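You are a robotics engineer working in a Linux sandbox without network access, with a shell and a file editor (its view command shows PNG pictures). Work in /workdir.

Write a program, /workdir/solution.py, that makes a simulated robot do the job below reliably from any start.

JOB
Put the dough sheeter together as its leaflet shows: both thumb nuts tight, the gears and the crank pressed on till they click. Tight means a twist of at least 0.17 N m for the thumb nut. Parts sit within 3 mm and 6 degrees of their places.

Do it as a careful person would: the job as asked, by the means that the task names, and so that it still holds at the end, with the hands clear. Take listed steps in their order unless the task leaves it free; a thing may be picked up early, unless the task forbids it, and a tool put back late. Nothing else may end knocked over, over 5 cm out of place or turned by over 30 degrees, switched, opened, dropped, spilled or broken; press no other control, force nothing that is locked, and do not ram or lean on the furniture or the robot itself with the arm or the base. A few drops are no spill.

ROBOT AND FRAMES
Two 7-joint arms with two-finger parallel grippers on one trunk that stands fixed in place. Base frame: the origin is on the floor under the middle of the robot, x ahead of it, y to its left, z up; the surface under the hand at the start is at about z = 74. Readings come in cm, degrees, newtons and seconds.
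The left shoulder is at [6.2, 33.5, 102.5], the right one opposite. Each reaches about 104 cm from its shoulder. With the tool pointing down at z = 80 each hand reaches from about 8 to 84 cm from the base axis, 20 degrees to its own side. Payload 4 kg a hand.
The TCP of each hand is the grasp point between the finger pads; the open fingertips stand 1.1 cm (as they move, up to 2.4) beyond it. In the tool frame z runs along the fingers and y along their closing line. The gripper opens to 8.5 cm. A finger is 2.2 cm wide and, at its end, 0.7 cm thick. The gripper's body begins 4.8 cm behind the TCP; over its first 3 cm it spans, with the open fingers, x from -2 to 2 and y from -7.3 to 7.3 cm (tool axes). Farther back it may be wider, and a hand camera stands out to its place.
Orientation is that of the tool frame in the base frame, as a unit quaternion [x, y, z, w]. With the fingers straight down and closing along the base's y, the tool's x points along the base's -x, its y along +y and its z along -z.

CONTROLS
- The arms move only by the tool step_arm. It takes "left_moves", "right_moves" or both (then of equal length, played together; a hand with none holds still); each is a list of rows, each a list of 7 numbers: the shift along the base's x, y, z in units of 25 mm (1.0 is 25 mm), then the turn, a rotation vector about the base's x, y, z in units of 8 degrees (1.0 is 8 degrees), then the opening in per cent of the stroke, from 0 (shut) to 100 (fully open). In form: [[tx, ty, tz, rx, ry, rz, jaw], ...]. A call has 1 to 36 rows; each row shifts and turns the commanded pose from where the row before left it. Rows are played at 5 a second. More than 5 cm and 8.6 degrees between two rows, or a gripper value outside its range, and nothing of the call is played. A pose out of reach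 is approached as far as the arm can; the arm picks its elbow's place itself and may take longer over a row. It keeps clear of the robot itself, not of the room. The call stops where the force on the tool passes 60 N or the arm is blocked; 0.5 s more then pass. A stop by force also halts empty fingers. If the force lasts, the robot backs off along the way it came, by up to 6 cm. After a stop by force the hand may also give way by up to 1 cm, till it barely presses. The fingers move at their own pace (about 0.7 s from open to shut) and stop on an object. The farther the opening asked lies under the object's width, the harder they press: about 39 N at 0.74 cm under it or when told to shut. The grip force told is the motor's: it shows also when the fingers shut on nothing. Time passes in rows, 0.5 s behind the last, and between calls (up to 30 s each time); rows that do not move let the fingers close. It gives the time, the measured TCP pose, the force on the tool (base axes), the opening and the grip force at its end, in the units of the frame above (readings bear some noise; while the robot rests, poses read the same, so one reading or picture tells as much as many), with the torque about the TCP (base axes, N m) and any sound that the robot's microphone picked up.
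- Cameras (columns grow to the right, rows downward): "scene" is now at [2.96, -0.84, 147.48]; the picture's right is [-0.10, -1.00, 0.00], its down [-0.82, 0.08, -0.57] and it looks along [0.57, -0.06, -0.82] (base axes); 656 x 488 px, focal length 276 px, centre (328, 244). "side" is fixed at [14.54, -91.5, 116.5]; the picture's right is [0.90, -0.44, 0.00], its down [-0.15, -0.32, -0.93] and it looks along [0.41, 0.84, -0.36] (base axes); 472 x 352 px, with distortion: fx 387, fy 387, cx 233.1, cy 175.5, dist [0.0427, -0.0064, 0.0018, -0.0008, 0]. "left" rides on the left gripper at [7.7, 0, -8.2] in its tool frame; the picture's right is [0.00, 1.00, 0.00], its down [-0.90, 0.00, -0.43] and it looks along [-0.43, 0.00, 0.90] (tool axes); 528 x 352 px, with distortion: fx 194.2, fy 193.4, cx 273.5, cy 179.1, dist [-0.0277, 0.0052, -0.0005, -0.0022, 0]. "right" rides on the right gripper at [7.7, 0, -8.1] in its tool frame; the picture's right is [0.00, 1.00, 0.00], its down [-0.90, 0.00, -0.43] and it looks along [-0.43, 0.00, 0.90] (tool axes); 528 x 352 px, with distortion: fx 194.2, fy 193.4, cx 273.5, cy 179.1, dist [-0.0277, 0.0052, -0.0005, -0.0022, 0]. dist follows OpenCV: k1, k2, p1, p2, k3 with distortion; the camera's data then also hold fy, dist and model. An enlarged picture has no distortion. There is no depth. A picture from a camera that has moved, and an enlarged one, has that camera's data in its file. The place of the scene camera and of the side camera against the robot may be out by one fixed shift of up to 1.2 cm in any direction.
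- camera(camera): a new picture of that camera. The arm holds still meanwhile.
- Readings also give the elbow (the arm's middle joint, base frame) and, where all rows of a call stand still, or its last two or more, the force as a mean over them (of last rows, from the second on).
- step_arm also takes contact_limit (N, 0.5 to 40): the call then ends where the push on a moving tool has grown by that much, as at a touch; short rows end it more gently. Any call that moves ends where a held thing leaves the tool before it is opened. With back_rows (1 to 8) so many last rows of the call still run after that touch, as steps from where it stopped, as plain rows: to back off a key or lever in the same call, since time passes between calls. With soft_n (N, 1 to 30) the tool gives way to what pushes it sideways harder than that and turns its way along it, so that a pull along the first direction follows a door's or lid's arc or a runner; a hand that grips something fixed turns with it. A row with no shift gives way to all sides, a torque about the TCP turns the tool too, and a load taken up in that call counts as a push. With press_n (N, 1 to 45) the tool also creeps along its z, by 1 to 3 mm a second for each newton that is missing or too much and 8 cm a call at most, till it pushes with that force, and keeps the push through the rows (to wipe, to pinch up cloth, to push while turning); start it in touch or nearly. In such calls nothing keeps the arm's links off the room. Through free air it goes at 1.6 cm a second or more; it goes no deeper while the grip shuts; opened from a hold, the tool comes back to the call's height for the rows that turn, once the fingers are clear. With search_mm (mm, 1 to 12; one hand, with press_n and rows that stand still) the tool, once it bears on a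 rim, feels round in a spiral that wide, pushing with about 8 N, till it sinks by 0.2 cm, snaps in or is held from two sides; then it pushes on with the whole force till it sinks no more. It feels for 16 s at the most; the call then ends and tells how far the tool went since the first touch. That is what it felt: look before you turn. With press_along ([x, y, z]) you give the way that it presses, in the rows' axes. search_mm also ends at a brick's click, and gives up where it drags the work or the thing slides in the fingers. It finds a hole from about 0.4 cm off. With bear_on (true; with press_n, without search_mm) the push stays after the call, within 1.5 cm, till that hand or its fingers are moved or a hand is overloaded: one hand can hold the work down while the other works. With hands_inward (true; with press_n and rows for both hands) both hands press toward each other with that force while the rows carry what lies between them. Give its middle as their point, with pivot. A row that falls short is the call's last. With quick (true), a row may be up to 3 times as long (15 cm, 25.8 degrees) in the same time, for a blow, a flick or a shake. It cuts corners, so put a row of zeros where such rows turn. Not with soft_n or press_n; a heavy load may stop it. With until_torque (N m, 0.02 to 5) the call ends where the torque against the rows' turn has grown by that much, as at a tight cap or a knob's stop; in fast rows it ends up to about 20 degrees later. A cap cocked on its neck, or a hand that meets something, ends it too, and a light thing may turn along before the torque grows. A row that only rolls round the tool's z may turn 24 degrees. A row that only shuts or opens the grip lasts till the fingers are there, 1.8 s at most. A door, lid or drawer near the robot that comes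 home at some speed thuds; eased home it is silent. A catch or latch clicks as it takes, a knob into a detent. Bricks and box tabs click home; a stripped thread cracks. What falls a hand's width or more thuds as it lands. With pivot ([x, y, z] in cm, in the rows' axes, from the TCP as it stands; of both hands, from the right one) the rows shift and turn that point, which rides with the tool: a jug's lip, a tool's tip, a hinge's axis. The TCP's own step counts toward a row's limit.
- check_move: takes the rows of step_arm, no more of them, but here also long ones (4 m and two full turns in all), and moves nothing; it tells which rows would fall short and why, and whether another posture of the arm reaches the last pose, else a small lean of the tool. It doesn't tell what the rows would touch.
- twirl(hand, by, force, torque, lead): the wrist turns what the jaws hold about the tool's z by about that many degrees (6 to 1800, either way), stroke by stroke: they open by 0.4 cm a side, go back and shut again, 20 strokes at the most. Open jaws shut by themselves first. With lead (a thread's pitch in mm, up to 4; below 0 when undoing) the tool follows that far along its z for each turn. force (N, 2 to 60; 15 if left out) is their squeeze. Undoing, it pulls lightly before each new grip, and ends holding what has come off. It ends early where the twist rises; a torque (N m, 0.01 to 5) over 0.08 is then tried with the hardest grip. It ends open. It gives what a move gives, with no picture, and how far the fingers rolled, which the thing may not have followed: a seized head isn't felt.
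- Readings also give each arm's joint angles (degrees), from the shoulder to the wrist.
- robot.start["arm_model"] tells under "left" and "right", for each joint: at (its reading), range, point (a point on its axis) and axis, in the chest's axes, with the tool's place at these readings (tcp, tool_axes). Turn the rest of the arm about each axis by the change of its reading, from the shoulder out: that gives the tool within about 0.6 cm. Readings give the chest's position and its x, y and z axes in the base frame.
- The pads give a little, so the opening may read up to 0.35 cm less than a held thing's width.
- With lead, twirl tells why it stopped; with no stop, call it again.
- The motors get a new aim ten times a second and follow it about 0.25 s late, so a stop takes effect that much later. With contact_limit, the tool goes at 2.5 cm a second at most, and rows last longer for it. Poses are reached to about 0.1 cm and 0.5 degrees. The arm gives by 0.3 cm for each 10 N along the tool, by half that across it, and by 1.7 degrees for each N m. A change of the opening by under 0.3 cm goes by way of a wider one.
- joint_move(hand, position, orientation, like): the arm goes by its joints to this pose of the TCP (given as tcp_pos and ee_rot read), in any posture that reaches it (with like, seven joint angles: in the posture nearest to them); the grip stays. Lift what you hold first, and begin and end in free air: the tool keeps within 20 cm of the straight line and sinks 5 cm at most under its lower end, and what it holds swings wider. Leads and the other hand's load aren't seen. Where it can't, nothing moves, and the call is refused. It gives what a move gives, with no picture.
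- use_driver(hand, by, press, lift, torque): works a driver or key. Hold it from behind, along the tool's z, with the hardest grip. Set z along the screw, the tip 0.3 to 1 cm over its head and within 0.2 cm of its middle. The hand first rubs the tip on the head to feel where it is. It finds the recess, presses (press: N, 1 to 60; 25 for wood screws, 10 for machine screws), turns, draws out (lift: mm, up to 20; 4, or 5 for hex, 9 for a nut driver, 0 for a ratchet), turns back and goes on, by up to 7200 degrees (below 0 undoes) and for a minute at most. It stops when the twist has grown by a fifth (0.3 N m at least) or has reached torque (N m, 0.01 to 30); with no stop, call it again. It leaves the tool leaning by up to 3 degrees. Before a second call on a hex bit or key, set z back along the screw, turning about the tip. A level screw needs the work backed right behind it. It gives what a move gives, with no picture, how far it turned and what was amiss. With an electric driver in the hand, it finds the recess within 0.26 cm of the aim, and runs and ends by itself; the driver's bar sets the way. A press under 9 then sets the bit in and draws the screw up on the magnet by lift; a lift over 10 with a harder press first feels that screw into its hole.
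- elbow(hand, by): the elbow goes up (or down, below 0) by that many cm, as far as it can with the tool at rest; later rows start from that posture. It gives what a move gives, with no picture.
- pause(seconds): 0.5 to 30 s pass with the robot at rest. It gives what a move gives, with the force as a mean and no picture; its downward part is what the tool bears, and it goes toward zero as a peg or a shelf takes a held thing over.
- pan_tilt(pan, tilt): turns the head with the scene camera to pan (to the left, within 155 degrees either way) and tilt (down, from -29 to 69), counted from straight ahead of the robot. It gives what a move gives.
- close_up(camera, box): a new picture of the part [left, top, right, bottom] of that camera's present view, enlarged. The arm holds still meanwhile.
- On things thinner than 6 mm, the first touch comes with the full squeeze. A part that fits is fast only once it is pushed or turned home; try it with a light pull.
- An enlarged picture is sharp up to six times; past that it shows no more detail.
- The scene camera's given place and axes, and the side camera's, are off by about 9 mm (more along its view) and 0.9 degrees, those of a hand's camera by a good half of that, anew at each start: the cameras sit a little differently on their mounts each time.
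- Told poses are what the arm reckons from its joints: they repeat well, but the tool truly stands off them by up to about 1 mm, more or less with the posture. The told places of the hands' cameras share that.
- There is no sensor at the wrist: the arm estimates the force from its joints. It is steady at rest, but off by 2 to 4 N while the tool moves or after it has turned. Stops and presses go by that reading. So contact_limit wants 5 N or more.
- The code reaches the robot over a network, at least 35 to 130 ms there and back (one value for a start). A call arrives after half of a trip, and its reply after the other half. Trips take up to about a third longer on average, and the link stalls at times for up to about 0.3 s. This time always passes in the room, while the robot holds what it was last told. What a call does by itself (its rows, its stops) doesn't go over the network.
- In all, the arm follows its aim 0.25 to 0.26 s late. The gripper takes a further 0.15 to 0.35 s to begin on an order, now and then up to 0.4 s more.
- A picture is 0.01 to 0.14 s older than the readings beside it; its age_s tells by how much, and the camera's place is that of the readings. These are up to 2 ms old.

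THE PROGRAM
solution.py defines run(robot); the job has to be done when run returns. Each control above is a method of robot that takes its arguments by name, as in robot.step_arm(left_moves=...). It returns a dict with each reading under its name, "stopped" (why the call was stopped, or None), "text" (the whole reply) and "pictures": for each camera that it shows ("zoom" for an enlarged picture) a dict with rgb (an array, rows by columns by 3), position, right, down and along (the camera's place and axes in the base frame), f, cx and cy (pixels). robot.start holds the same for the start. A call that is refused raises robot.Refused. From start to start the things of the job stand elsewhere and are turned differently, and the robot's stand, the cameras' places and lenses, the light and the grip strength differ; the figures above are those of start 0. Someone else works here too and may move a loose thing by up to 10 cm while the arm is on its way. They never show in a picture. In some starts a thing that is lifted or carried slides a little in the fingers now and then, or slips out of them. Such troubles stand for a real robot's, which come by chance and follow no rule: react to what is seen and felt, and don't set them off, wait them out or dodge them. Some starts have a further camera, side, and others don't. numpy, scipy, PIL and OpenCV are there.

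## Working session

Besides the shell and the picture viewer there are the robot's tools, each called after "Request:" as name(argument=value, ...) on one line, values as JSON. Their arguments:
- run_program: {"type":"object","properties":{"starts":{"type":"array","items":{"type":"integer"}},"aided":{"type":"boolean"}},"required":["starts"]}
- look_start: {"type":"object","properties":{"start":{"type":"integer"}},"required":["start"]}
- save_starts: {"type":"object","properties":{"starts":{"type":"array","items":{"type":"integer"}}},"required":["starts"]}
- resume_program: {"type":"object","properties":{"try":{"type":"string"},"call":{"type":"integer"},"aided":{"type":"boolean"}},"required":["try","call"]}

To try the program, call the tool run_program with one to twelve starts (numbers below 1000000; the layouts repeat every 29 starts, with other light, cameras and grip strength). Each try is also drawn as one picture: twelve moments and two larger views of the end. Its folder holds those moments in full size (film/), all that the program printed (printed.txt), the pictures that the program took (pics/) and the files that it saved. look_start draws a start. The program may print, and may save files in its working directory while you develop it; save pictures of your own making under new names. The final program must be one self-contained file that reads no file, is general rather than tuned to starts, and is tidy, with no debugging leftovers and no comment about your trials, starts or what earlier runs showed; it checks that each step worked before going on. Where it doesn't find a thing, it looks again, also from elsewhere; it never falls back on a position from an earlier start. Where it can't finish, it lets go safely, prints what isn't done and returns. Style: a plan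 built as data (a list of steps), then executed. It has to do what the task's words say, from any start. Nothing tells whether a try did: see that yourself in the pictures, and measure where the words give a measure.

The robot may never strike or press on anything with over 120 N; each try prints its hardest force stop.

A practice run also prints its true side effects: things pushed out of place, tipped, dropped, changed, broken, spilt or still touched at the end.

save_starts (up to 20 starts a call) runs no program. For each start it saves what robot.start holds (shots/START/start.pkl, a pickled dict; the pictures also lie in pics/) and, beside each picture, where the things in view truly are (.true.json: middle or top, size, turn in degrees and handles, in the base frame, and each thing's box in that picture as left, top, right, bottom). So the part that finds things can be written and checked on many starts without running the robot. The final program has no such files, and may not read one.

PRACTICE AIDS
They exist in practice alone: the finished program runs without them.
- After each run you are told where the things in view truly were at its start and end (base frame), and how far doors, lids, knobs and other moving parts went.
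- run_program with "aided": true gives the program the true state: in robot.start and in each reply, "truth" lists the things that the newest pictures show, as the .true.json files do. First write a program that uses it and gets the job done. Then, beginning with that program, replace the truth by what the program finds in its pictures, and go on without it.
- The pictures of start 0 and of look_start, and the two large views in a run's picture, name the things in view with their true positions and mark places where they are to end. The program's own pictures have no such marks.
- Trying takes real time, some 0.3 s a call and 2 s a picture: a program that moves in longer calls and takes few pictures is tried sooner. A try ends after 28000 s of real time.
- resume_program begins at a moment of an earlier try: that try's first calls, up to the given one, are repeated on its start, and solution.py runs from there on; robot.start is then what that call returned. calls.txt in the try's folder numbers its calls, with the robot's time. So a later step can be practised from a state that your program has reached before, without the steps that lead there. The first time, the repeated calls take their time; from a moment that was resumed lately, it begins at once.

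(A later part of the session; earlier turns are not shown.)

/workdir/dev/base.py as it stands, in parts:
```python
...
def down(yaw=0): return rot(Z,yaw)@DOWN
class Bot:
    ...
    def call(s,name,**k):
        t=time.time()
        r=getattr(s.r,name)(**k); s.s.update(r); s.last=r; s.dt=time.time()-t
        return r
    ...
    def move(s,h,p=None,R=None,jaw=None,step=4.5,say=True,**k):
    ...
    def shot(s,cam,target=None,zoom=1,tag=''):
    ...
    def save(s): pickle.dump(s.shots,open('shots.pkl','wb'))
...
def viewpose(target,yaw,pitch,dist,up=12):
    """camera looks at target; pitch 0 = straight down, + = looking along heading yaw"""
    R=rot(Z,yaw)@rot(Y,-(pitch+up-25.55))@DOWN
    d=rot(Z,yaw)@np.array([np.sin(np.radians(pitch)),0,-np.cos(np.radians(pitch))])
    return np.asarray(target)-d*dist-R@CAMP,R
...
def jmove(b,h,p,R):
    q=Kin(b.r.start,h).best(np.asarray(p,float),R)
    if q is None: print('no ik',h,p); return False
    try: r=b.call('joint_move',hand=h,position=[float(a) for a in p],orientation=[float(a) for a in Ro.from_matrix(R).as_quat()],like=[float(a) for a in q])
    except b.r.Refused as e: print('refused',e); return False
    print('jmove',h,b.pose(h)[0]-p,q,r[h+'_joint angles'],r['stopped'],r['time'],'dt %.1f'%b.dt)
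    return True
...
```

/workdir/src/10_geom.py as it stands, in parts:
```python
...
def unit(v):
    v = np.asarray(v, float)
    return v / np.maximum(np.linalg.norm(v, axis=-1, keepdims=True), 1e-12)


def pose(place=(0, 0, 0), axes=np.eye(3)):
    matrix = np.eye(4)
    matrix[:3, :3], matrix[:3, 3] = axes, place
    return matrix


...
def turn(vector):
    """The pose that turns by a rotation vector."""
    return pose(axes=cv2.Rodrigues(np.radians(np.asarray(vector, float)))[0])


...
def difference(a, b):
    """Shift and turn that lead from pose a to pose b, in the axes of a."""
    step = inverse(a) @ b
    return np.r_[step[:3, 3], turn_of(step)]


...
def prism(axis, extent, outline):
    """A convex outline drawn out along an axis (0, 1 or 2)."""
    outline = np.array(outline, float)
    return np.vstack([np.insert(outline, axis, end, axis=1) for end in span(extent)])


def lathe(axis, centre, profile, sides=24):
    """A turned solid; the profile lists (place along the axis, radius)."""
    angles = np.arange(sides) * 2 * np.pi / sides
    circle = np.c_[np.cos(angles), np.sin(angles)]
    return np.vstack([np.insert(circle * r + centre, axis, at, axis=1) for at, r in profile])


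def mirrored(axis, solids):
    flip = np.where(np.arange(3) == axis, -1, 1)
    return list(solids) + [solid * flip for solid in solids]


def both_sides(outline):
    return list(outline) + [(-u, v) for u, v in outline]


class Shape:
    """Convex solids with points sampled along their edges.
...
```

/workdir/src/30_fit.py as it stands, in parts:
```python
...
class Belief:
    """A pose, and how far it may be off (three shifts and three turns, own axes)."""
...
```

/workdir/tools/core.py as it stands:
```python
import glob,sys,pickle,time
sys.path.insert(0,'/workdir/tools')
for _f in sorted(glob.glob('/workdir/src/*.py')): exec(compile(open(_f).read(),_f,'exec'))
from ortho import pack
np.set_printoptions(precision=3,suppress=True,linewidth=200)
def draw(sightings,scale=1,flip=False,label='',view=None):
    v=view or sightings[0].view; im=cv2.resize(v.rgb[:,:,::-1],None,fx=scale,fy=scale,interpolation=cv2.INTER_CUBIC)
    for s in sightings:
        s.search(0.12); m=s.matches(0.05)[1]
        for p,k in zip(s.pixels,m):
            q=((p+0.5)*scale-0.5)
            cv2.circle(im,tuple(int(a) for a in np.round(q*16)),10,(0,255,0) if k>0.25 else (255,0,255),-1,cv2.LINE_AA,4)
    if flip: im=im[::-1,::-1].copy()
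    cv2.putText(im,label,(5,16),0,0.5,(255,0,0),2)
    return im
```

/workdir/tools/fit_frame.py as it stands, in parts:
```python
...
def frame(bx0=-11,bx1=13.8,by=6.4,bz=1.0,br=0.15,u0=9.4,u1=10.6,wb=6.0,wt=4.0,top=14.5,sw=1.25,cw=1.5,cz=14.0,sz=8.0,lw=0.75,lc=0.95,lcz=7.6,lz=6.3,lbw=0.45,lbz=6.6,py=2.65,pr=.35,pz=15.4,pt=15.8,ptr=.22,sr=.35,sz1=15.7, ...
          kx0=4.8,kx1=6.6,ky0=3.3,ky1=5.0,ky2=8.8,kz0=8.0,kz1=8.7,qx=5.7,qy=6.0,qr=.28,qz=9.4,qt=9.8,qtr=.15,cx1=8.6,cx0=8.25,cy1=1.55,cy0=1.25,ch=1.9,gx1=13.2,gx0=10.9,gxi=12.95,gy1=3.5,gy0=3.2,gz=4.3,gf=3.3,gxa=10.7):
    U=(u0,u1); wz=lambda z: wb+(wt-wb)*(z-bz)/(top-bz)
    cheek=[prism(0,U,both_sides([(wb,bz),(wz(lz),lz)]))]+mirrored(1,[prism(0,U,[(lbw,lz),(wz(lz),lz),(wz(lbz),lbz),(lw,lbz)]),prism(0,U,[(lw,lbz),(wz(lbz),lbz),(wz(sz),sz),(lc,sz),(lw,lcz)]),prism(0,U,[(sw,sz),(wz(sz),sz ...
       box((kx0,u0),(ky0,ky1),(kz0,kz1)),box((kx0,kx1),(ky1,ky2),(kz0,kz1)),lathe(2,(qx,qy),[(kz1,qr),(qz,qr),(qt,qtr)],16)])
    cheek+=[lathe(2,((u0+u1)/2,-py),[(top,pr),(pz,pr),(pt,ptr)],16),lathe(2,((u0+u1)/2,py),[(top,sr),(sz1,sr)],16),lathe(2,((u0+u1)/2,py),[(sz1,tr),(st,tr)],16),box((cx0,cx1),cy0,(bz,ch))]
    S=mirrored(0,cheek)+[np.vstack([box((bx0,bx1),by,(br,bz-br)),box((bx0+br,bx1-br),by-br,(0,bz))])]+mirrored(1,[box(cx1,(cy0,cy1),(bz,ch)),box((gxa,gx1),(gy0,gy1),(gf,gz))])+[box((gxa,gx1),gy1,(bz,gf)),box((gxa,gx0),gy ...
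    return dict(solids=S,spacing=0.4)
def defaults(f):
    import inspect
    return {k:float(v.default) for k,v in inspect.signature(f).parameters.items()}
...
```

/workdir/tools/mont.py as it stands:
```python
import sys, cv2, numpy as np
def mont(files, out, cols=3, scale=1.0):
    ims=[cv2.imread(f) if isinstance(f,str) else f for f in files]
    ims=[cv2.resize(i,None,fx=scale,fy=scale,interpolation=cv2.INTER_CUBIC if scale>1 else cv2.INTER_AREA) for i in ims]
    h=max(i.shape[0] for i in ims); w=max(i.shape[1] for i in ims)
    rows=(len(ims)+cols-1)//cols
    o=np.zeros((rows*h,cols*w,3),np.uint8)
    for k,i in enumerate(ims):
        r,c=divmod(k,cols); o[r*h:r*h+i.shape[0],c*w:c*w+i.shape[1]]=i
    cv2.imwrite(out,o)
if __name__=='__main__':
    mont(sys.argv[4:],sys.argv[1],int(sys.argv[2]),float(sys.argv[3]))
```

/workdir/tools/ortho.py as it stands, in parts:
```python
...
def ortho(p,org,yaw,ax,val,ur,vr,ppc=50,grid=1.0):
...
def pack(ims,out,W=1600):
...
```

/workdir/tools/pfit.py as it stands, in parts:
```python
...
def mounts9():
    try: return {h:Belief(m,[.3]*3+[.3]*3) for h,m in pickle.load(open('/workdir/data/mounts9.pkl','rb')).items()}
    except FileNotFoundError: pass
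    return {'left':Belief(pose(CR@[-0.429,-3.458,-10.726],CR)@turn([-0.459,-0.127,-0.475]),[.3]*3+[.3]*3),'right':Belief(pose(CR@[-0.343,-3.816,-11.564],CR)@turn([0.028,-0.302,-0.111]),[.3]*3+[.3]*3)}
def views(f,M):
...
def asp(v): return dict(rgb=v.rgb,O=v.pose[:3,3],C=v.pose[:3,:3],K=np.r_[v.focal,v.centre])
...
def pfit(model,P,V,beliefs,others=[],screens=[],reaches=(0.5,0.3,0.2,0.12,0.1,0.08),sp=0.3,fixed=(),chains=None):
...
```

View /workdir/view/a.png

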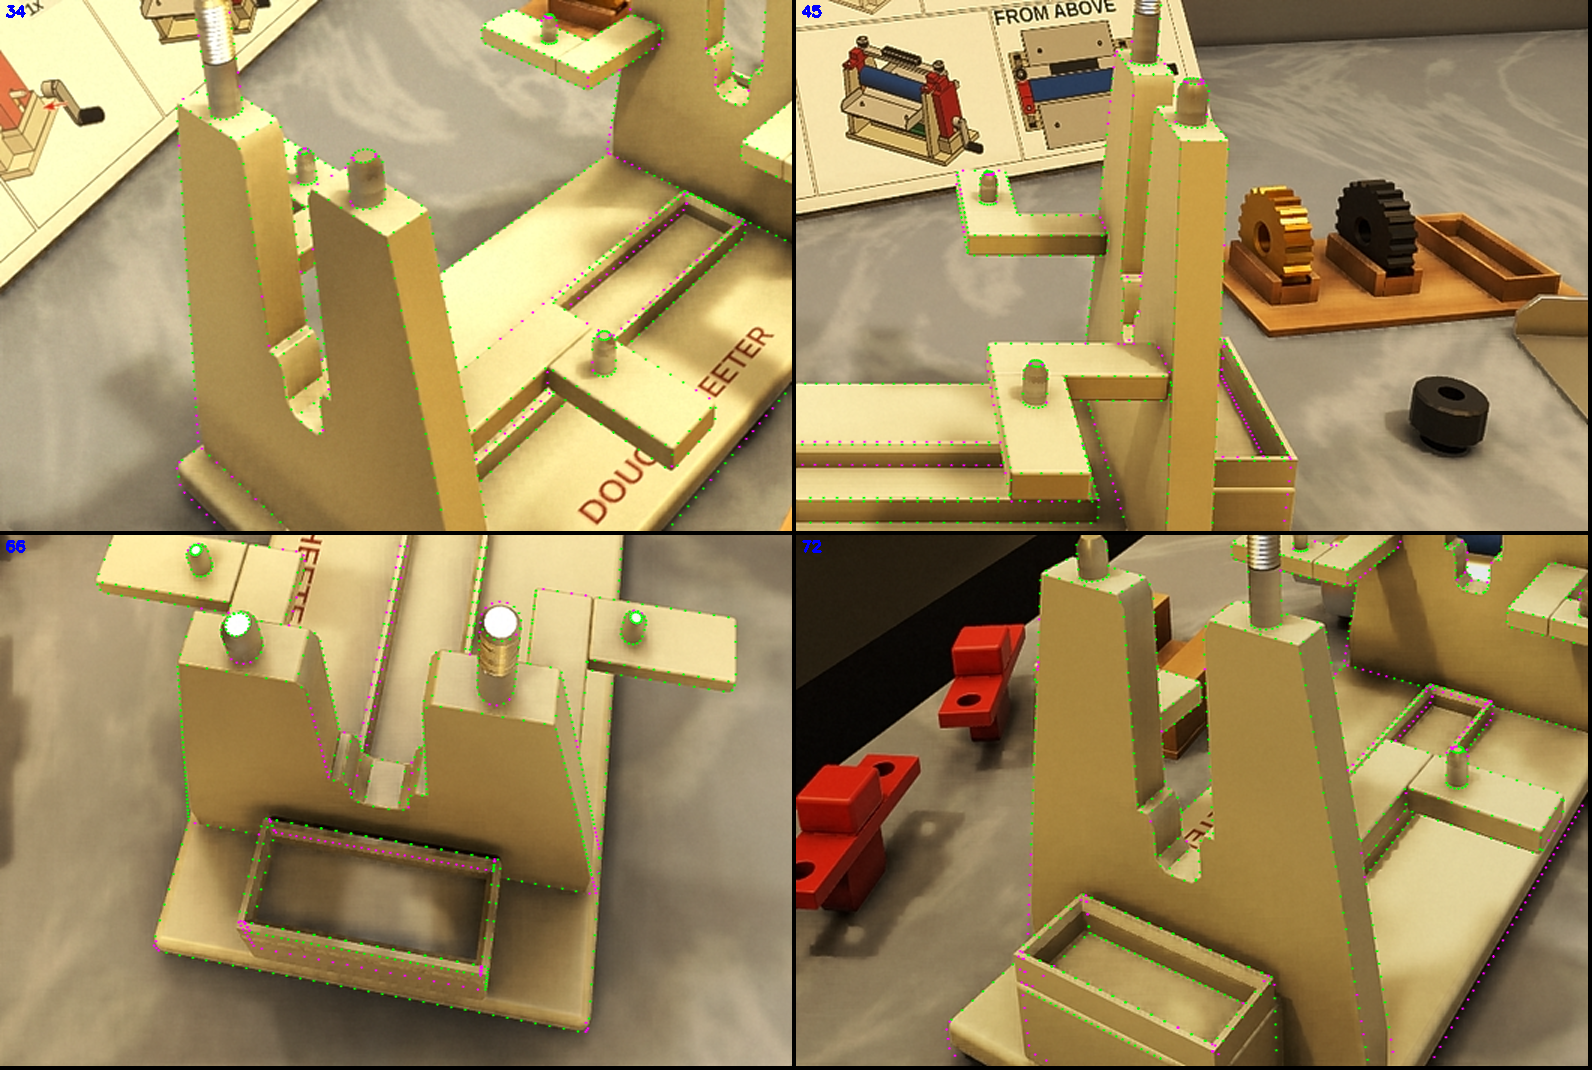

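```bash
cd /workdir/tools; python3 - <<'E'
from fit_frame import *
from ortho import ortho
M=mounts9(); V,C=views('/workdir/runs/005_start9/shots.pkl',M)
b=Belief(pose([44.181,4.0,73.98])@turn(Z*-99.226),[1,1,.2,0,0,2])
P=defaults(frame); P.update(bx0=-11.2,bx1=13.6,by=6.2,bz=1.4,br=.12,u0=9.2,u1=10.4,wb=6.1,top=14.6,cw=1.42,cz=14.2,sz=8.2,lcz=7.8,lz=6.5,lbz=6.8,py=2.7,pr=.4,pz=15.4,pt=15.7,sr=.4,sz1=16.2,tr=.38,kx0=4.7,kx1=6.5,ky1=4.9,kz0=7.85,kz1=8.6,qx=5.6,qt=9.6,qz=9.3,cx1=8.38,cx0=8.2,cy1=1.46,cy0=1.3,ch=2.2,gx1=13.33,gxi=13.16,gx0=10.85,gxa=10.68,gy1=3.27,gy0=3.1,gz=4.95,gf=3.95)
P,S=pfit(frame,P,V,[b],C+list(M.values()),reaches=(.12,.1,.08,.06),fixed=('top','qx','qy','py'),sp=.1)
for h in M: print(h,difference(M[h].prior,M[h].pose),M[h].pose[:3,3])
pickle.dump({h:M[h].pose for h in M},open('/workdir/data/mounts9.pkl','wb'))
V,C=views('/workdir/runs/006_start9/shots.pkl',M)
O=lambda k,c,yaw,*a:ortho(asp(V[k]),np.array([*c,74]),yaw,*a)
pack([O(10,(47.1,40.8),-5,'x',-8,(-2,2),(-.5,4.5),60),O(1,(37.4,34.1),-172,'z',.8,(-11.5,11.5),(-1.5,1.5),36),O(16,(37.4,34.1),-172,'y',-.8,(-5,5),(-.5,3),40),
 O(28,(45.4,20.5),0,'z',2.5,(5,16),(-2.5,2.5),45),O(27,(45.4,20.5),0,'z',2.5,(-12,-6),(-2.5,2.5),45),O(4,(45.4,20.5),0,'z',2.5,(-12,16),(-4,11),26),O(18,(45.4,20.5),0,'y',0,(7,16),(0,5),50),O(18,(45.4,27.5),0,'y',0,(7,16),(0,5),50),
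 O(62,(28.5,-11.6),-35,'x',1,(-2,2),(-.5,4.5),60),O(47,(28.5,-11.6),-35,'z',3.7,(-1.5,1.5),(-2,2),70),O(35,(28.2,-3.7),15,'x',1,(-4,4),(-1,5),50),O(45,(28.2,-3.7),15,'z',3,(-1.5,1.5),(-4,4),40),O(73,(36.1,-14.3),20,'y',0,(-2,2),(-1,3),60),O(77,(42.4,-26.9),-14,'z',.2,(-9,9),(-4,4),36),
 O(94,(58.3,-45.8),-128,'x',.95,(-3.5,3.5),(-.5,13),30),O(85,(54,-35),0,'z',1,(-5,6),(-5,4),40),O(96,(56.6,-22.4),0,'y',-.6,(-4,4),(-1,6),50),O(87,(56.6,-22.4),0,'z',.4,(-5,5),(-9,8),24)],'a')
E
```

```text
frame bx0=-11.139, bx1=13.565, by=6.152, bz=1.450, br=0.175, u0=9.213, u1=10.389, wb=6.105, wt=4.006, sw=1.246, cw=1.424, cz=14.214, sz=8.185, lw=0.746, lc=0.920, lcz=7.804, lz=6.489, lbw=0.445, lbz=6.799, pr=0.387, pz=15.481, pt=15.721, ptr=0.251, sr=0.387, sz1=16.200?, tr=0.384, st=17.929, kx0=4.721, kx1=6.481, ky0=3.321, ky1=4.885, ky2=8.780, kz0=7.862, kz1=8.578, qr=0.293, qz=9.399, qt=9.619, qtr=0.153, cx1=8.384, cx0=8.385, cy1=1.458, cy0=1.303, ch=2.198, gx1=13.390, gx0=10.750, gxi=13.210, gy1=3.263, gy0=3.087, gz=4.920, gf=3.674, gxa=10.750
  pose [44.179  3.995 73.981] [-99.236   0.      0.   ]
  share 0.5745245516724206
left [ 0.     0.006 -0.011  0.005 -0.001  0.001] [ 7.649 -0.426 -7.933]
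right [ 0.001  0.008 -0.015  0.008 -0.002  0.001] [ 8.338 -0.337 -8.506]
```

View /workdir/view/a.png

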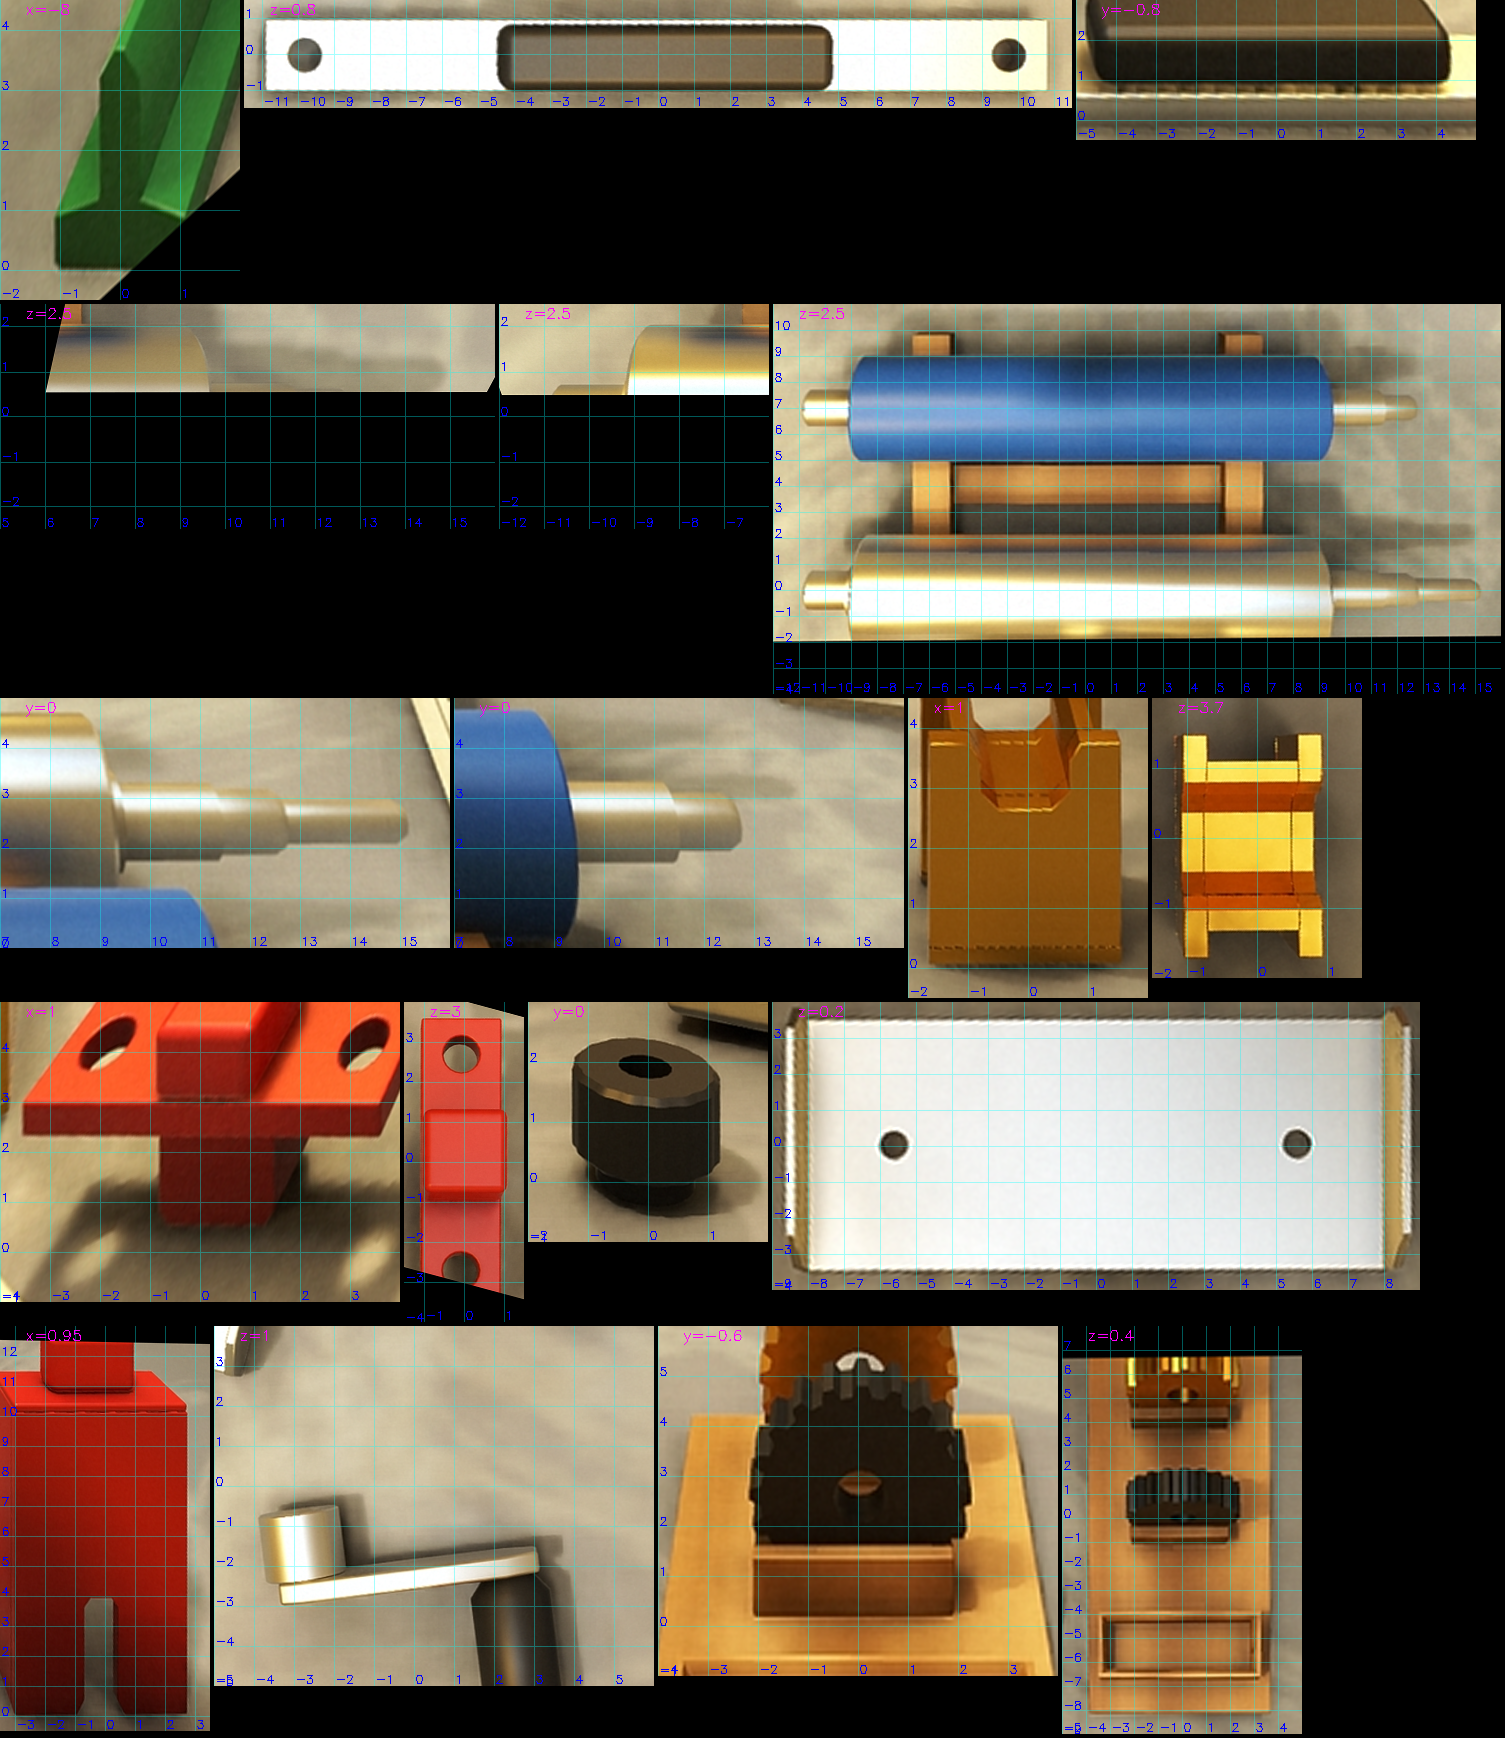

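```bash
cd /workdir/tools; cat > fit_parts.py <<'E'
from pfit import *
def rbox(x,y,z,r):
    x,y,z=map(span,(x,y,z)); o=[]
    for c in itertools.product((0,1),repeat=3):
        s=np.array(c)*2-1; m=np.array([x[c[0]],y[c[1]],z[c[2]]])-s*r
        o+=[m+s*r*unit(d) for d in itertools.product((0,1),repeat=3) if any(d)]
    return np.array(o)
def rim(axis,c,at,r,sg=1): return lathe(axis,c,[(at,r)],16),np.eye(3)[axis]*sg
def scraper(L=8,w=1.08,h=.9,b=.36,h2=1.17,h3=3.2,t=.08,H=3.7):
    return dict(solids=[prism(0,L,both_sides([(w,0),(w,h),(b,h2)])),prism(0,L,both_sides([(b,h2),(b,h3),(t,H)]))])
def tie(L=10.9,w=1,h=.8,hl=4.5,hw=.85,H=2.2,r=.3,hx=9.8,hr=.48):
    return dict(solids=[box(L,w,(0,h)),rbox(hl,hw,(h,H),r)],rims=[rim(2,(s*hx,0),h,hr) for s in(1,-1)])
def blue(L=8.7,r=2,e0=-10.8,sr=.7,e1=11.1,gr=.55,e2=12.4,c=.1):
    return dict(solids=[lathe(0,(0,0),[(-L,r),(L,r)],32),lathe(0,(0,0),[(e0,sr-c),(e0+c,sr),(e1,sr)]),lathe(0,(0,0),[(e1,gr),(e2-c,gr),(e2,gr-c)])])
def steel(L=8.7,r=2,e0=-10.8,sr=.7,e1=11.1,gr=.55,e2=12.4,c=.1,cl=9.1,cr=.85,e3=14.9,kr=.4):
    return dict(solids=blue(L,r,e0,sr,e1,gr,e2,c)['solids']+[lathe(0,(0,0),[(-cl,cr),(cl,cr)]),lathe(0,(0,0),[(e2,kr),(e3-c,kr),(e3,kr-c)])])
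def block(x1=1,x0=.68,y1=1.6,y0=1.2,H=3.7,nw=.75,nz=2.6,nb=.45,nbz=2.9,cw=.92,cz=3.35):
    S=[box(x1,y0,(0,nz))]+mirrored(1,[prism(0,x1,[(nb,nz),(y0,nz),(y0,nbz),(nw,nbz)]),prism(0,x1,[(nw,nbz),(y0,nbz),(y0,H),(cw,H),(nw,cz)])]+mirrored(0,[box((x0,x1),(y0,y1),(0,H))]))
    return dict(solids=S,spacing=.2)
def cap(x=1,y=3.6,z0=2.3,z1=3.0,tx=.55,ty=1.15,kx=.95,ky=.95,H=4.4,r=.2,hy=2.7,hr=.48):
    return dict(solids=[box(x,y,(z0,z1)),box(tx,ty,(0,z0)),rbox(kx,ky,(z1,H),r)],rims=[rim(2,(0,s*hy),z1,hr) for s in(1,-1)],spacing=.2)
def nut(r=1.2,z0=.5,H=1.9,c=.1,br=.9,hr=.42):
    return dict(solids=[lathe(2,(0,0),[(z0,r-c),(z0+c,r),(H-c,r),(H,r-c)]),lathe(2,(0,0),[(0,br),(z0,br)])],rims=[rim(2,(0,0),H,hr)],spacing=.2)
def shelf(L=8.2,l=7.9,w=3.5,t=.25,H=2,cw=2.9,cz=1.4,hx=5.6,hr=.38):
    return dict(solids=[box(l,w,(0,t))]+mirrored(0,[prism(0,(l,L),both_sides([(w,0),(w,cz),(cw,H)]))]),rims=[rim(2,(s*hx,0),t,hr) for s in(1,-1)])
def guard(x=.95,y=2.9,h=10.3,t=.2,ty=2.7,tz=10.1,kx0=-.5,kx1=.5,ky=1.5,H=12.4,r=.25,sw=.55,sh=3.9):
    return dict(solids=mirrored(1,[box((-x,x-t),(ty,y),(0,tz)),box((x-t,x),(sw,y),(0,sh))])+[box((x-t,x),y,(sh,tz)),box(x,y,(tz,h)),rbox((kx0,kx1),ky,(h,H),r)])
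def crank(hr=.9,hl=1.7,a1=2.2,aw=.75,y0=-.65,y1=5.9,ar=5.4,kr=.9,kl=5.4,c=.25,br=.42):
    return dict(solids=[lathe(0,(0,0),[(0,hr),(hl,hr)]),box((hl,a1),(y0,y1),aw),lathe(0,(ar,0),[(a1,kr-c),(a1+c,kr),(kl-c,kr),(kl,kr-c)])],rims=[rim(0,(0,0),0,br,-1)],spacing=.2)
def gear(r=2.05,t=.6,br=.6):
    return dict(solids=[lathe(0,(0,0),[(-t,r),(t,r)],32)],rims=[rim(0,(0,0),s*t,br,s) for s in (1,-1)],spacing=.2)
def caprack(x=3.1,xi=1.35,y=4,h=2.8,t=.4):
    return dict(solids=[box(x,y,(0,t))]+mirrored(0,[box((xi,x),y,(t,h))]))
def gearrack(x=3.8,y0=-8,y1=7,t=.3,gx=2,gy=1.1,gi=.7,gh=1.9,px=3.2,py0=-6.5,py1=-4.1,ph=1.3,w=.17):
    S=[box(x,(y0,y1),(0,t))]+[s+[0,d,0] for d in (0,4.8) for s in mirrored(1,[box(gx,(gi,gy),(t,gh))])]+mirrored(0,[box((px-w,px),(py0+w,py1-w),(t,ph))])+[box(px,(py0,py0+w),(t,ph)),box(px,(py1-w,py1),(t,ph))]
    return dict(solids=S,bulk=[lathe(1,(0.1,2.5),[(d-.6,2.1),(d+.6,2.1)]) for d in (0,4.8)])
def B(x,y,yaw,z=0,sp=(.3,.3,0,0,0,2)): return Belief(pose([x,y,74+z])@turn(Z*yaw),sp)
if __name__=='__main__':
    M=mounts9(); V,C=views('/workdir/runs/006_start9/shots.pkl',M)
    for c in C: c.spread[3:]=0
    import fit_frame
    scr=[(Shape(**fit_frame.frame()),pose([44.18,4,74])@turn(Z*-99.2),.3)]
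    ims=[]
    for m,bs,vs,show in [(scraper,[B(47.1,40.8,-5)],range(30),10),(tie,[B(37.4,34.1,-172)],range(30),11),(blue,[B(45.5,27.5,0,2.5,(.3,.3,.1,0,0,2))],range(30),13),(steel,[B(45.5,20.5,0,2.5,(.3,.3,.1,0,0,2))],range(30),13),
        (block,[B(28.5,-11.6,-35),B(25.6,-23.7,98)],range(30,75),61),(cap,[B(28.2,-3.7,15),B(26.4,6.3,25)],range(30,75),60),(nut,[B(36.1,-14.3,0,0,(.3,.3,0,0,0,0))],range(45,75),73),(shelf,[B(42.4,-26.9,-14),B(34.9,-40.7,154)],range(75,100),79),
        (guard,[B(58.3,-45.8,-128)],range(84,108),106),(crank,[B(51.1,-35.65,-83,.9,(.3,.3,.1,2,2,2))],[85,87,89,91,93,95,101,103,105,107],93),(gear,[B(56.6,-22.4,90,2.5,(.3,.3,.2,0,2,2)),B(56.6,-17.6,90,2.5,(.3,.3,.2,0,2,2))],range(84,108),92),(caprack,[B(32,8,0,0,(1,1,0,0,0,2))],range(30,75),38),(gearrack,[B(56.5,-22.4,0)],range(84,108),88)]:
        W=[V[k] for k in vs]
        P,S=pfit(m,defaults(m),W,bs,list({v.carrier for v in W}),scr,reaches=(.8,.5,.3,.2,.1) if m is caprack else (.25,.2,.12,.08,.06),sp=.2)
        ims.append(draw([s for s in S if s.view is V[show]],1,True,m.__name__,V[show]))
    pack(ims,'a')
E
python3 fit_parts.py
```

```text
scraper L=7.998, w=1.098, h=0.816, b=0.378, h2=1.116, h3=2.951, t=0.078, H=3.586
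  pose [47.095 40.836 74.   ] [-4.748  0.     0.   ]
  share 0.6802733604322736
tie L=10.865, w=0.980, h=0.776, hl=4.491, hw=0.877, H=2.257, r=0.426, hx=9.794, hr=0.462
  pose [37.425 34.133 74.   ] [-172.005    0.       0.   ]
  share 0.6687691565672919
blue L=8.706, r=2.005, e0=-10.746, sr=0.700, e1=11.124, gr=0.499, e2=12.469, c=0.088
  pose [45.494 27.519 76.498] [0.05 0.   0.  ]
  share 0.592149931299983
steel L=8.646, r=2.002, e0=-10.803, sr=0.696, e1=11.091, gr=0.598, e2=12.419, c=0.108, cl=9.128, cr=0.936, e3=14.880?, kr=0.399
  pose [45.534 20.525 76.539] [0.013 0.    0.   ]
  share 0.5213230525621779
block x1=0.990, x0=0.645, y1=1.595, y0=1.205, H=3.670, nw=0.739, nz=2.556, nb=0.446, nbz=2.870, cw=0.917, cz=3.328
  pose [ 28.445 -11.644  74.   ] [-34.701   0.      0.   ]
  pose [ 25.591 -23.778  74.   ] [97.682  0.     0.   ]
  share 0.6109642586505872
cap x=0.991, y=3.590, z0=2.358, z1=3.001, tx=0.568, ty=1.162, kx=0.996, ky=0.999, H=4.442, r=0.205, hy=2.699, hr=0.460
  pose [28.171 -3.704 74.   ] [14.819  0.     0.   ]
  pose [26.329  6.305 74.   ] [24.712  0.     0.   ]
  share 0.6457957296534097
nut r=1.195, z0=0.511, H=1.924, c=0.106, br=0.766, hr=0.428
  pose [ 36.037 -14.334  74.   ] [0. 0. 0.]
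  share 0.792614108581351
shelf L=8.184, l=7.955, w=3.459, t=0.257, H=1.989, cw=2.728, cz=1.230, hx=5.590, hr=0.390
  pose [ 42.391 -26.861  74.   ] [-13.869   0.      0.   ]
  pose [ 34.911 -40.732  74.   ] [154.134   0.      0.   ]
  share 0.6533458545860877
guard x=0.935, y=2.884, h=10.339, t=0.252, ty=2.632, tz=10.104, kx0=-0.491, kx1=0.488, ky=1.495, H=12.386, r=0.283, sw=0.563, sh=3.899
  pose [ 58.243 -45.74   74.   ] [-127.695    0.       0.   ]
  share 0.66331639774297
crank hr=0.998, hl=1.672, a1=2.122, aw=0.911, y0=-0.613, y1=5.808, ar=5.295, kr=0.712, kl=5.793?, c=0.333?, br=0.589
  pose [ 51.071 -35.622  75.002] [-82.85   -0.029   0.643]
  share 0.49144233665019926
gear r=2.218, t=0.586, br=0.658
  pose [ 56.601 -22.438  76.456] [90.291  1.852  0.001]
  pose [ 56.608 -17.602  76.514] [90.228  0.47   0.   ]
  share 0.3433925888301151
caprack x=3.260, xi=1.500, y=4.257, h=2.937, t=0.606
  pose [31.823  9.816 74.   ] [0.081 0.    0.   ]
  share 0.430811497116036
gearrack x=3.791, y0=-8.109, y1=6.933, t=0.344, gx=1.978, gy=1.047, gi=0.632, gh=1.515, px=3.038, py0=-6.493, py1=-4.324, ph=1.209, w=0.014
  pose [ 56.446 -22.356  74.   ] [0.022 0.    0.   ]
  share 0.5810640207895812
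```

View /workdir/view/a.png

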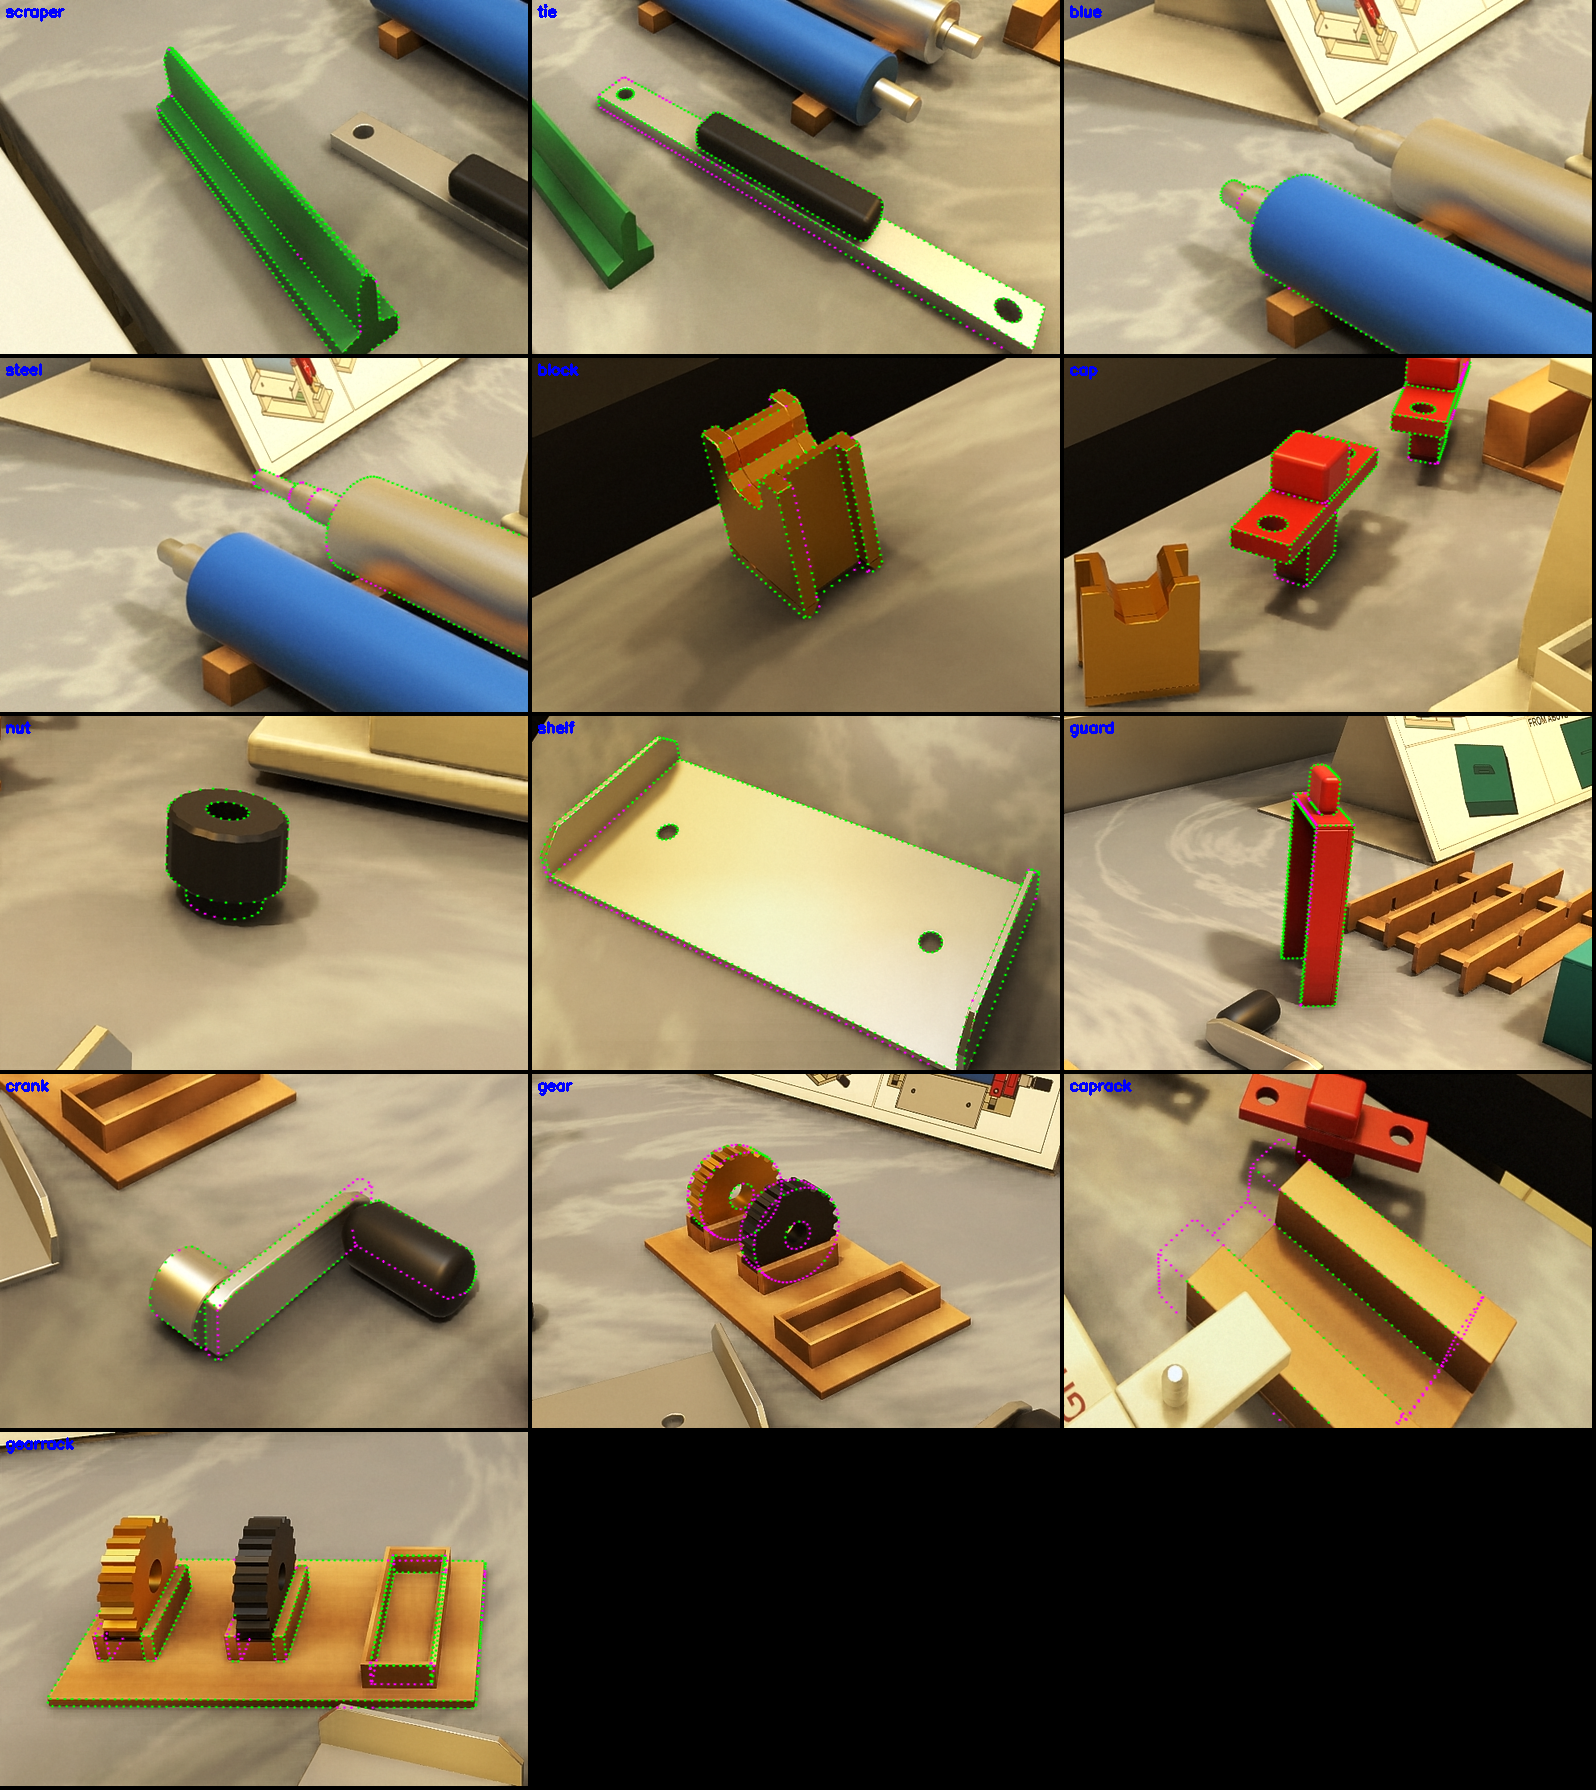

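```bash
cd /workdir; cat dev/base.py > solution.py; cat >> solution.py <<'E'
def run(robot):
    b=Bot(robot)
    T=np.array([42,12,102.])
    jmove(b,'left',T,down(90))
    p,R=viewpose(T+[0,0,8],90,88,45,up=0)
    jmove(b,'right',p,R)
    for jaw in (100,50,25,0):
        b.move('left',T,down(90),jaw); b.call('pause',seconds=1)
        print(b.last['text'])
        b.shot('right',T+[0,0,6],3.6,f'jaw {jaw}')
        b.shot('left',T+[0,0,-1],1.8,f'jaw {jaw}')
        b.shot('left',T+[0,0,-1],3,f'jaw {jaw}')
    b.shot('right',T+[0,0,16],1.8)
    b.move('left',T,down(180),100); b.call('pause',seconds=1)
    b.shot('right',T+[2,0,6],3.6); b.shot('right',T+[0,0,16],1.8)
    jmove(b,'left',[30,60,105],down(-90))
    L=np.array([72,0,86])
    for yaw,pitch,dist in [(10,55,38),(50,60,45),(80,50,40),(-20,45,40)]:
        p,R=viewpose(L,yaw,pitch,dist)
        if jmove(b,'right',p,R): b.shot('right',L,1.6,'leaflet')
        if yaw==10:
            for y in (-12,-2,8): b.shot('right',[66,y,78],6,'leaflet')
    jmove(b,'right',[10,-70,105],down(90))
    b.shot('scene',L,4); b.shot('scene',[45,-60,75],3); b.shot('scene',[45,60,75],3);b.shot('scene')
    b.save()
E
```

```text
(no output)
```

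Request:
run_program(starts=[9], aided=true)

```text
start 9: the program ran to its end; ended at 80 s after 44 calls; force stops 0; side effects: none; picture: runs/007_start9/film.png
truly, at the start (base frame, cm): sheeter frame middle [44.0, 2.8, 82.9], turned -99.0 degrees; roller scraper middle [47.1, 40.8, 75.8], turned -5.0 degrees; steel roller middle [47.5, 20.5, 76.5], turned -90.0 degrees; blue roller middle [46.3, 27.5, 76.5], turned -90.0 degrees; bearing block middle [28.5, -11.6, 75.8], turned -35.0 degrees; bearing cap middle [28.2, -3.7, 76.2], turned 15.0 degrees; feed shelf middle [42.4, -26.9, 75.0], turned -14.0 degrees; bearing block middle [25.6, -23.7, 75.8], turned 98.0 degrees; bearing cap middle [26.4, 6.3, 76.2], turned 25.0 degrees; feed shelf middle [34.9, -40.7, 75.0], turned 154.0 degrees; tie bar middle [37.4, 34.1, 75.1], turned -172.0 degrees; gear guard middle [58.3, -45.8, 80.2], turned -128.0 degrees; thumb nut middle [36.1, -14.3, 74.9], turned -25.0 degrees; thumb nut middle [45.2, -18.3, 74.9], turned -163.0 degrees; brass gear middle [56.6, -17.6, 76.5], turned -180.0 degrees; black gear middle [56.6, -22.4, 76.5], turned -180.0 degrees
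truly, at the end (base frame, cm): sheeter frame middle [44.0, 2.8, 82.9], turned -99.0 degrees; roller scraper middle [47.1, 40.8, 75.8], turned -5.0 degrees; steel roller middle [47.5, 20.5, 76.5], turned -90.0 degrees; blue roller middle [46.3, 27.5, 76.5], turned -90.0 degrees; bearing block middle [28.5, -11.6, 75.8], turned -35.0 degrees; bearing cap middle [28.2, -3.7, 76.2], turned 15.0 degrees; feed shelf middle [42.4, -26.9, 75.0], turned -14.0 degrees; bearing block middle [25.6, -23.7, 75.8], turned 98.0 degrees; bearing cap middle [26.4, 6.3, 76.2], turned 25.0 degrees; feed shelf middle [34.9, -40.7, 75.0], turned 154.0 degrees; tie bar middle [37.4, 34.1, 75.1], turned -172.0 degrees; gear guard middle [58.3, -45.8, 80.2], turned -128.0 degrees; thumb nut middle [36.1, -14.3, 74.9], turned -25.0 degrees; thumb nut middle [45.2, -18.3, 74.9], turned -163.0 degrees; brass gear middle [56.6, -17.6, 76.5], turned -180.0 degrees; black gear middle [56.6, -22.4, 76.5], turned -180.0 degrees
orque: [-0.41, -0.18, -0.01]
left_grip_width: 0.0
left_gripper_force: 29.1
left_joint angles: [30.5, 16.5, 0.6, 91.7, -0.2, 72.1, 60.3]
left_elbow: [16.61, 27.39, 142.78]
right_tcp_pos: [42.01, -22.21, 114.63]
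right_ee_rot: [0.607, -0.603, -0.367, -0.365]
right_wrist_force: [0.5, 0.3, -0.6]
right_mean force: [0.58, 0.32, -0.59]
right_torque: [-0.05, 0.03, 0.13]
right_grip_width: 8.53
right_gripper_force: 0.1
right_joint angles: [-25.4, 16.0, -0.7, 100.4, -53.9, 97.3, -55.0]
right_elbow: [16.31, -38.5, 142.91]
chest position: [0.0, -0.0, 102.49]
chest axes: [[1.0, 0.0, 0.0], [0.0, 1.0, 0.0], [0.0, 0.0, 1.0]]
head pan, tilt: [-5.0, 59.6]
shot 9 right jaw 0 695.0 (354, 528, 3) dt 0.8
shot 10 left jaw 0 340.2 (354, 528, 3) dt 0.5
shot 11 left jaw 0 574.5 (354, 528, 3) dt 0.5
shot 12 right  340.7 (354, 528, 3) dt 0.6
move left [ 42.1   11.88 102.05] err [ 0.1  -0.12  0.05] [0.115 0.229 0.344] F [-2.4, 2.5, -3.8] w 8.53 j [41.0, 16.7, 14.5, 91.9, -4.4, 72.3, -26.0]  t 30.7 dt 1.8
shot 13 right  695.8 (354, 528, 3) dt 0.5
shot 14 right  340.7 (354, 528, 3) dt 0.7
jmove left [-0.04  0.05 -0.02] [-48.573   7.91    0.     97.232  -0.005  74.853 -41.428] [-44.8, 7.9, 4.4, 97.3, -0.5, 75.0, -40.6] None 37.2 dt 2.7
jmove right [ 0.038 -0.004  0.036] [ 44.588  11.753   0.    104.033  40.625  35.247 117.664] [43.3, 11.9, -1.6, 103.7, 40.9, 35.7, 117.7] None 46.7 dt 6.1
shot 15 right leaflet 302.1 (354, 528, 3) dt 0.8
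shot 16 right leaflet 1130.4 (354, 528, 3) dt 0.4
shot 17 right leaflet 1140.0 (354, 528, 3) dt 0.4
shot 18 right leaflet 1130.4 (354, 528, 3) dt 0.5
jmove right [ 0.023 -0.015  0.014] [ -9.374   8.45    0.    108.697 -54.503  49.994 -88.628] [-6.4, 8.4, 3.5, 108.9, -55.3, 50.4, -87.7] None 58.2 dt 9.6
shot 19 right leaflet 302.0 (354, 528, 3) dt 0.8
jmove right [ 0.005 -0.002 -0.001] [ -4.373  41.971   0.     46.516 -36.269  87.89  -95.422] [-4.1, 41.7, 1.0, 47.0, -37.2, 87.7, -94.8] None 61.8 dt 2.1
shot 20 right leaflet 302.0 (354, 528, 3) dt 0.6
jmove right [-0.03   0.007  0.001] [ 52.152  36.177   0.     51.421  30.043  82.885 106.584] [51.2, 36.4, -2.0, 50.9, 31.1, 83.6, 105.9] None 72.8 dt 6.2
shot 21 right leaflet 302.1 (354, 528, 3) dt 0.8
jmove right [0.01 0.02 0.04] [-84.037   9.332   0.     95.526   0.003  75.149  -5.957] [-79.8, 9.2, 4.9, 95.6, -0.7, 75.3, -5.2] None 79.8 dt 3.8
shot 22 scene  1276.9 (488, 656, 3) dt 0.8
shot 23 scene  957.5 (488, 656, 3) dt 0.6
shot 24 scene  957.5 (488, 656, 3) dt 0.5
shot 25 scene  319.2 (488, 656, 3) dt 0.6
```

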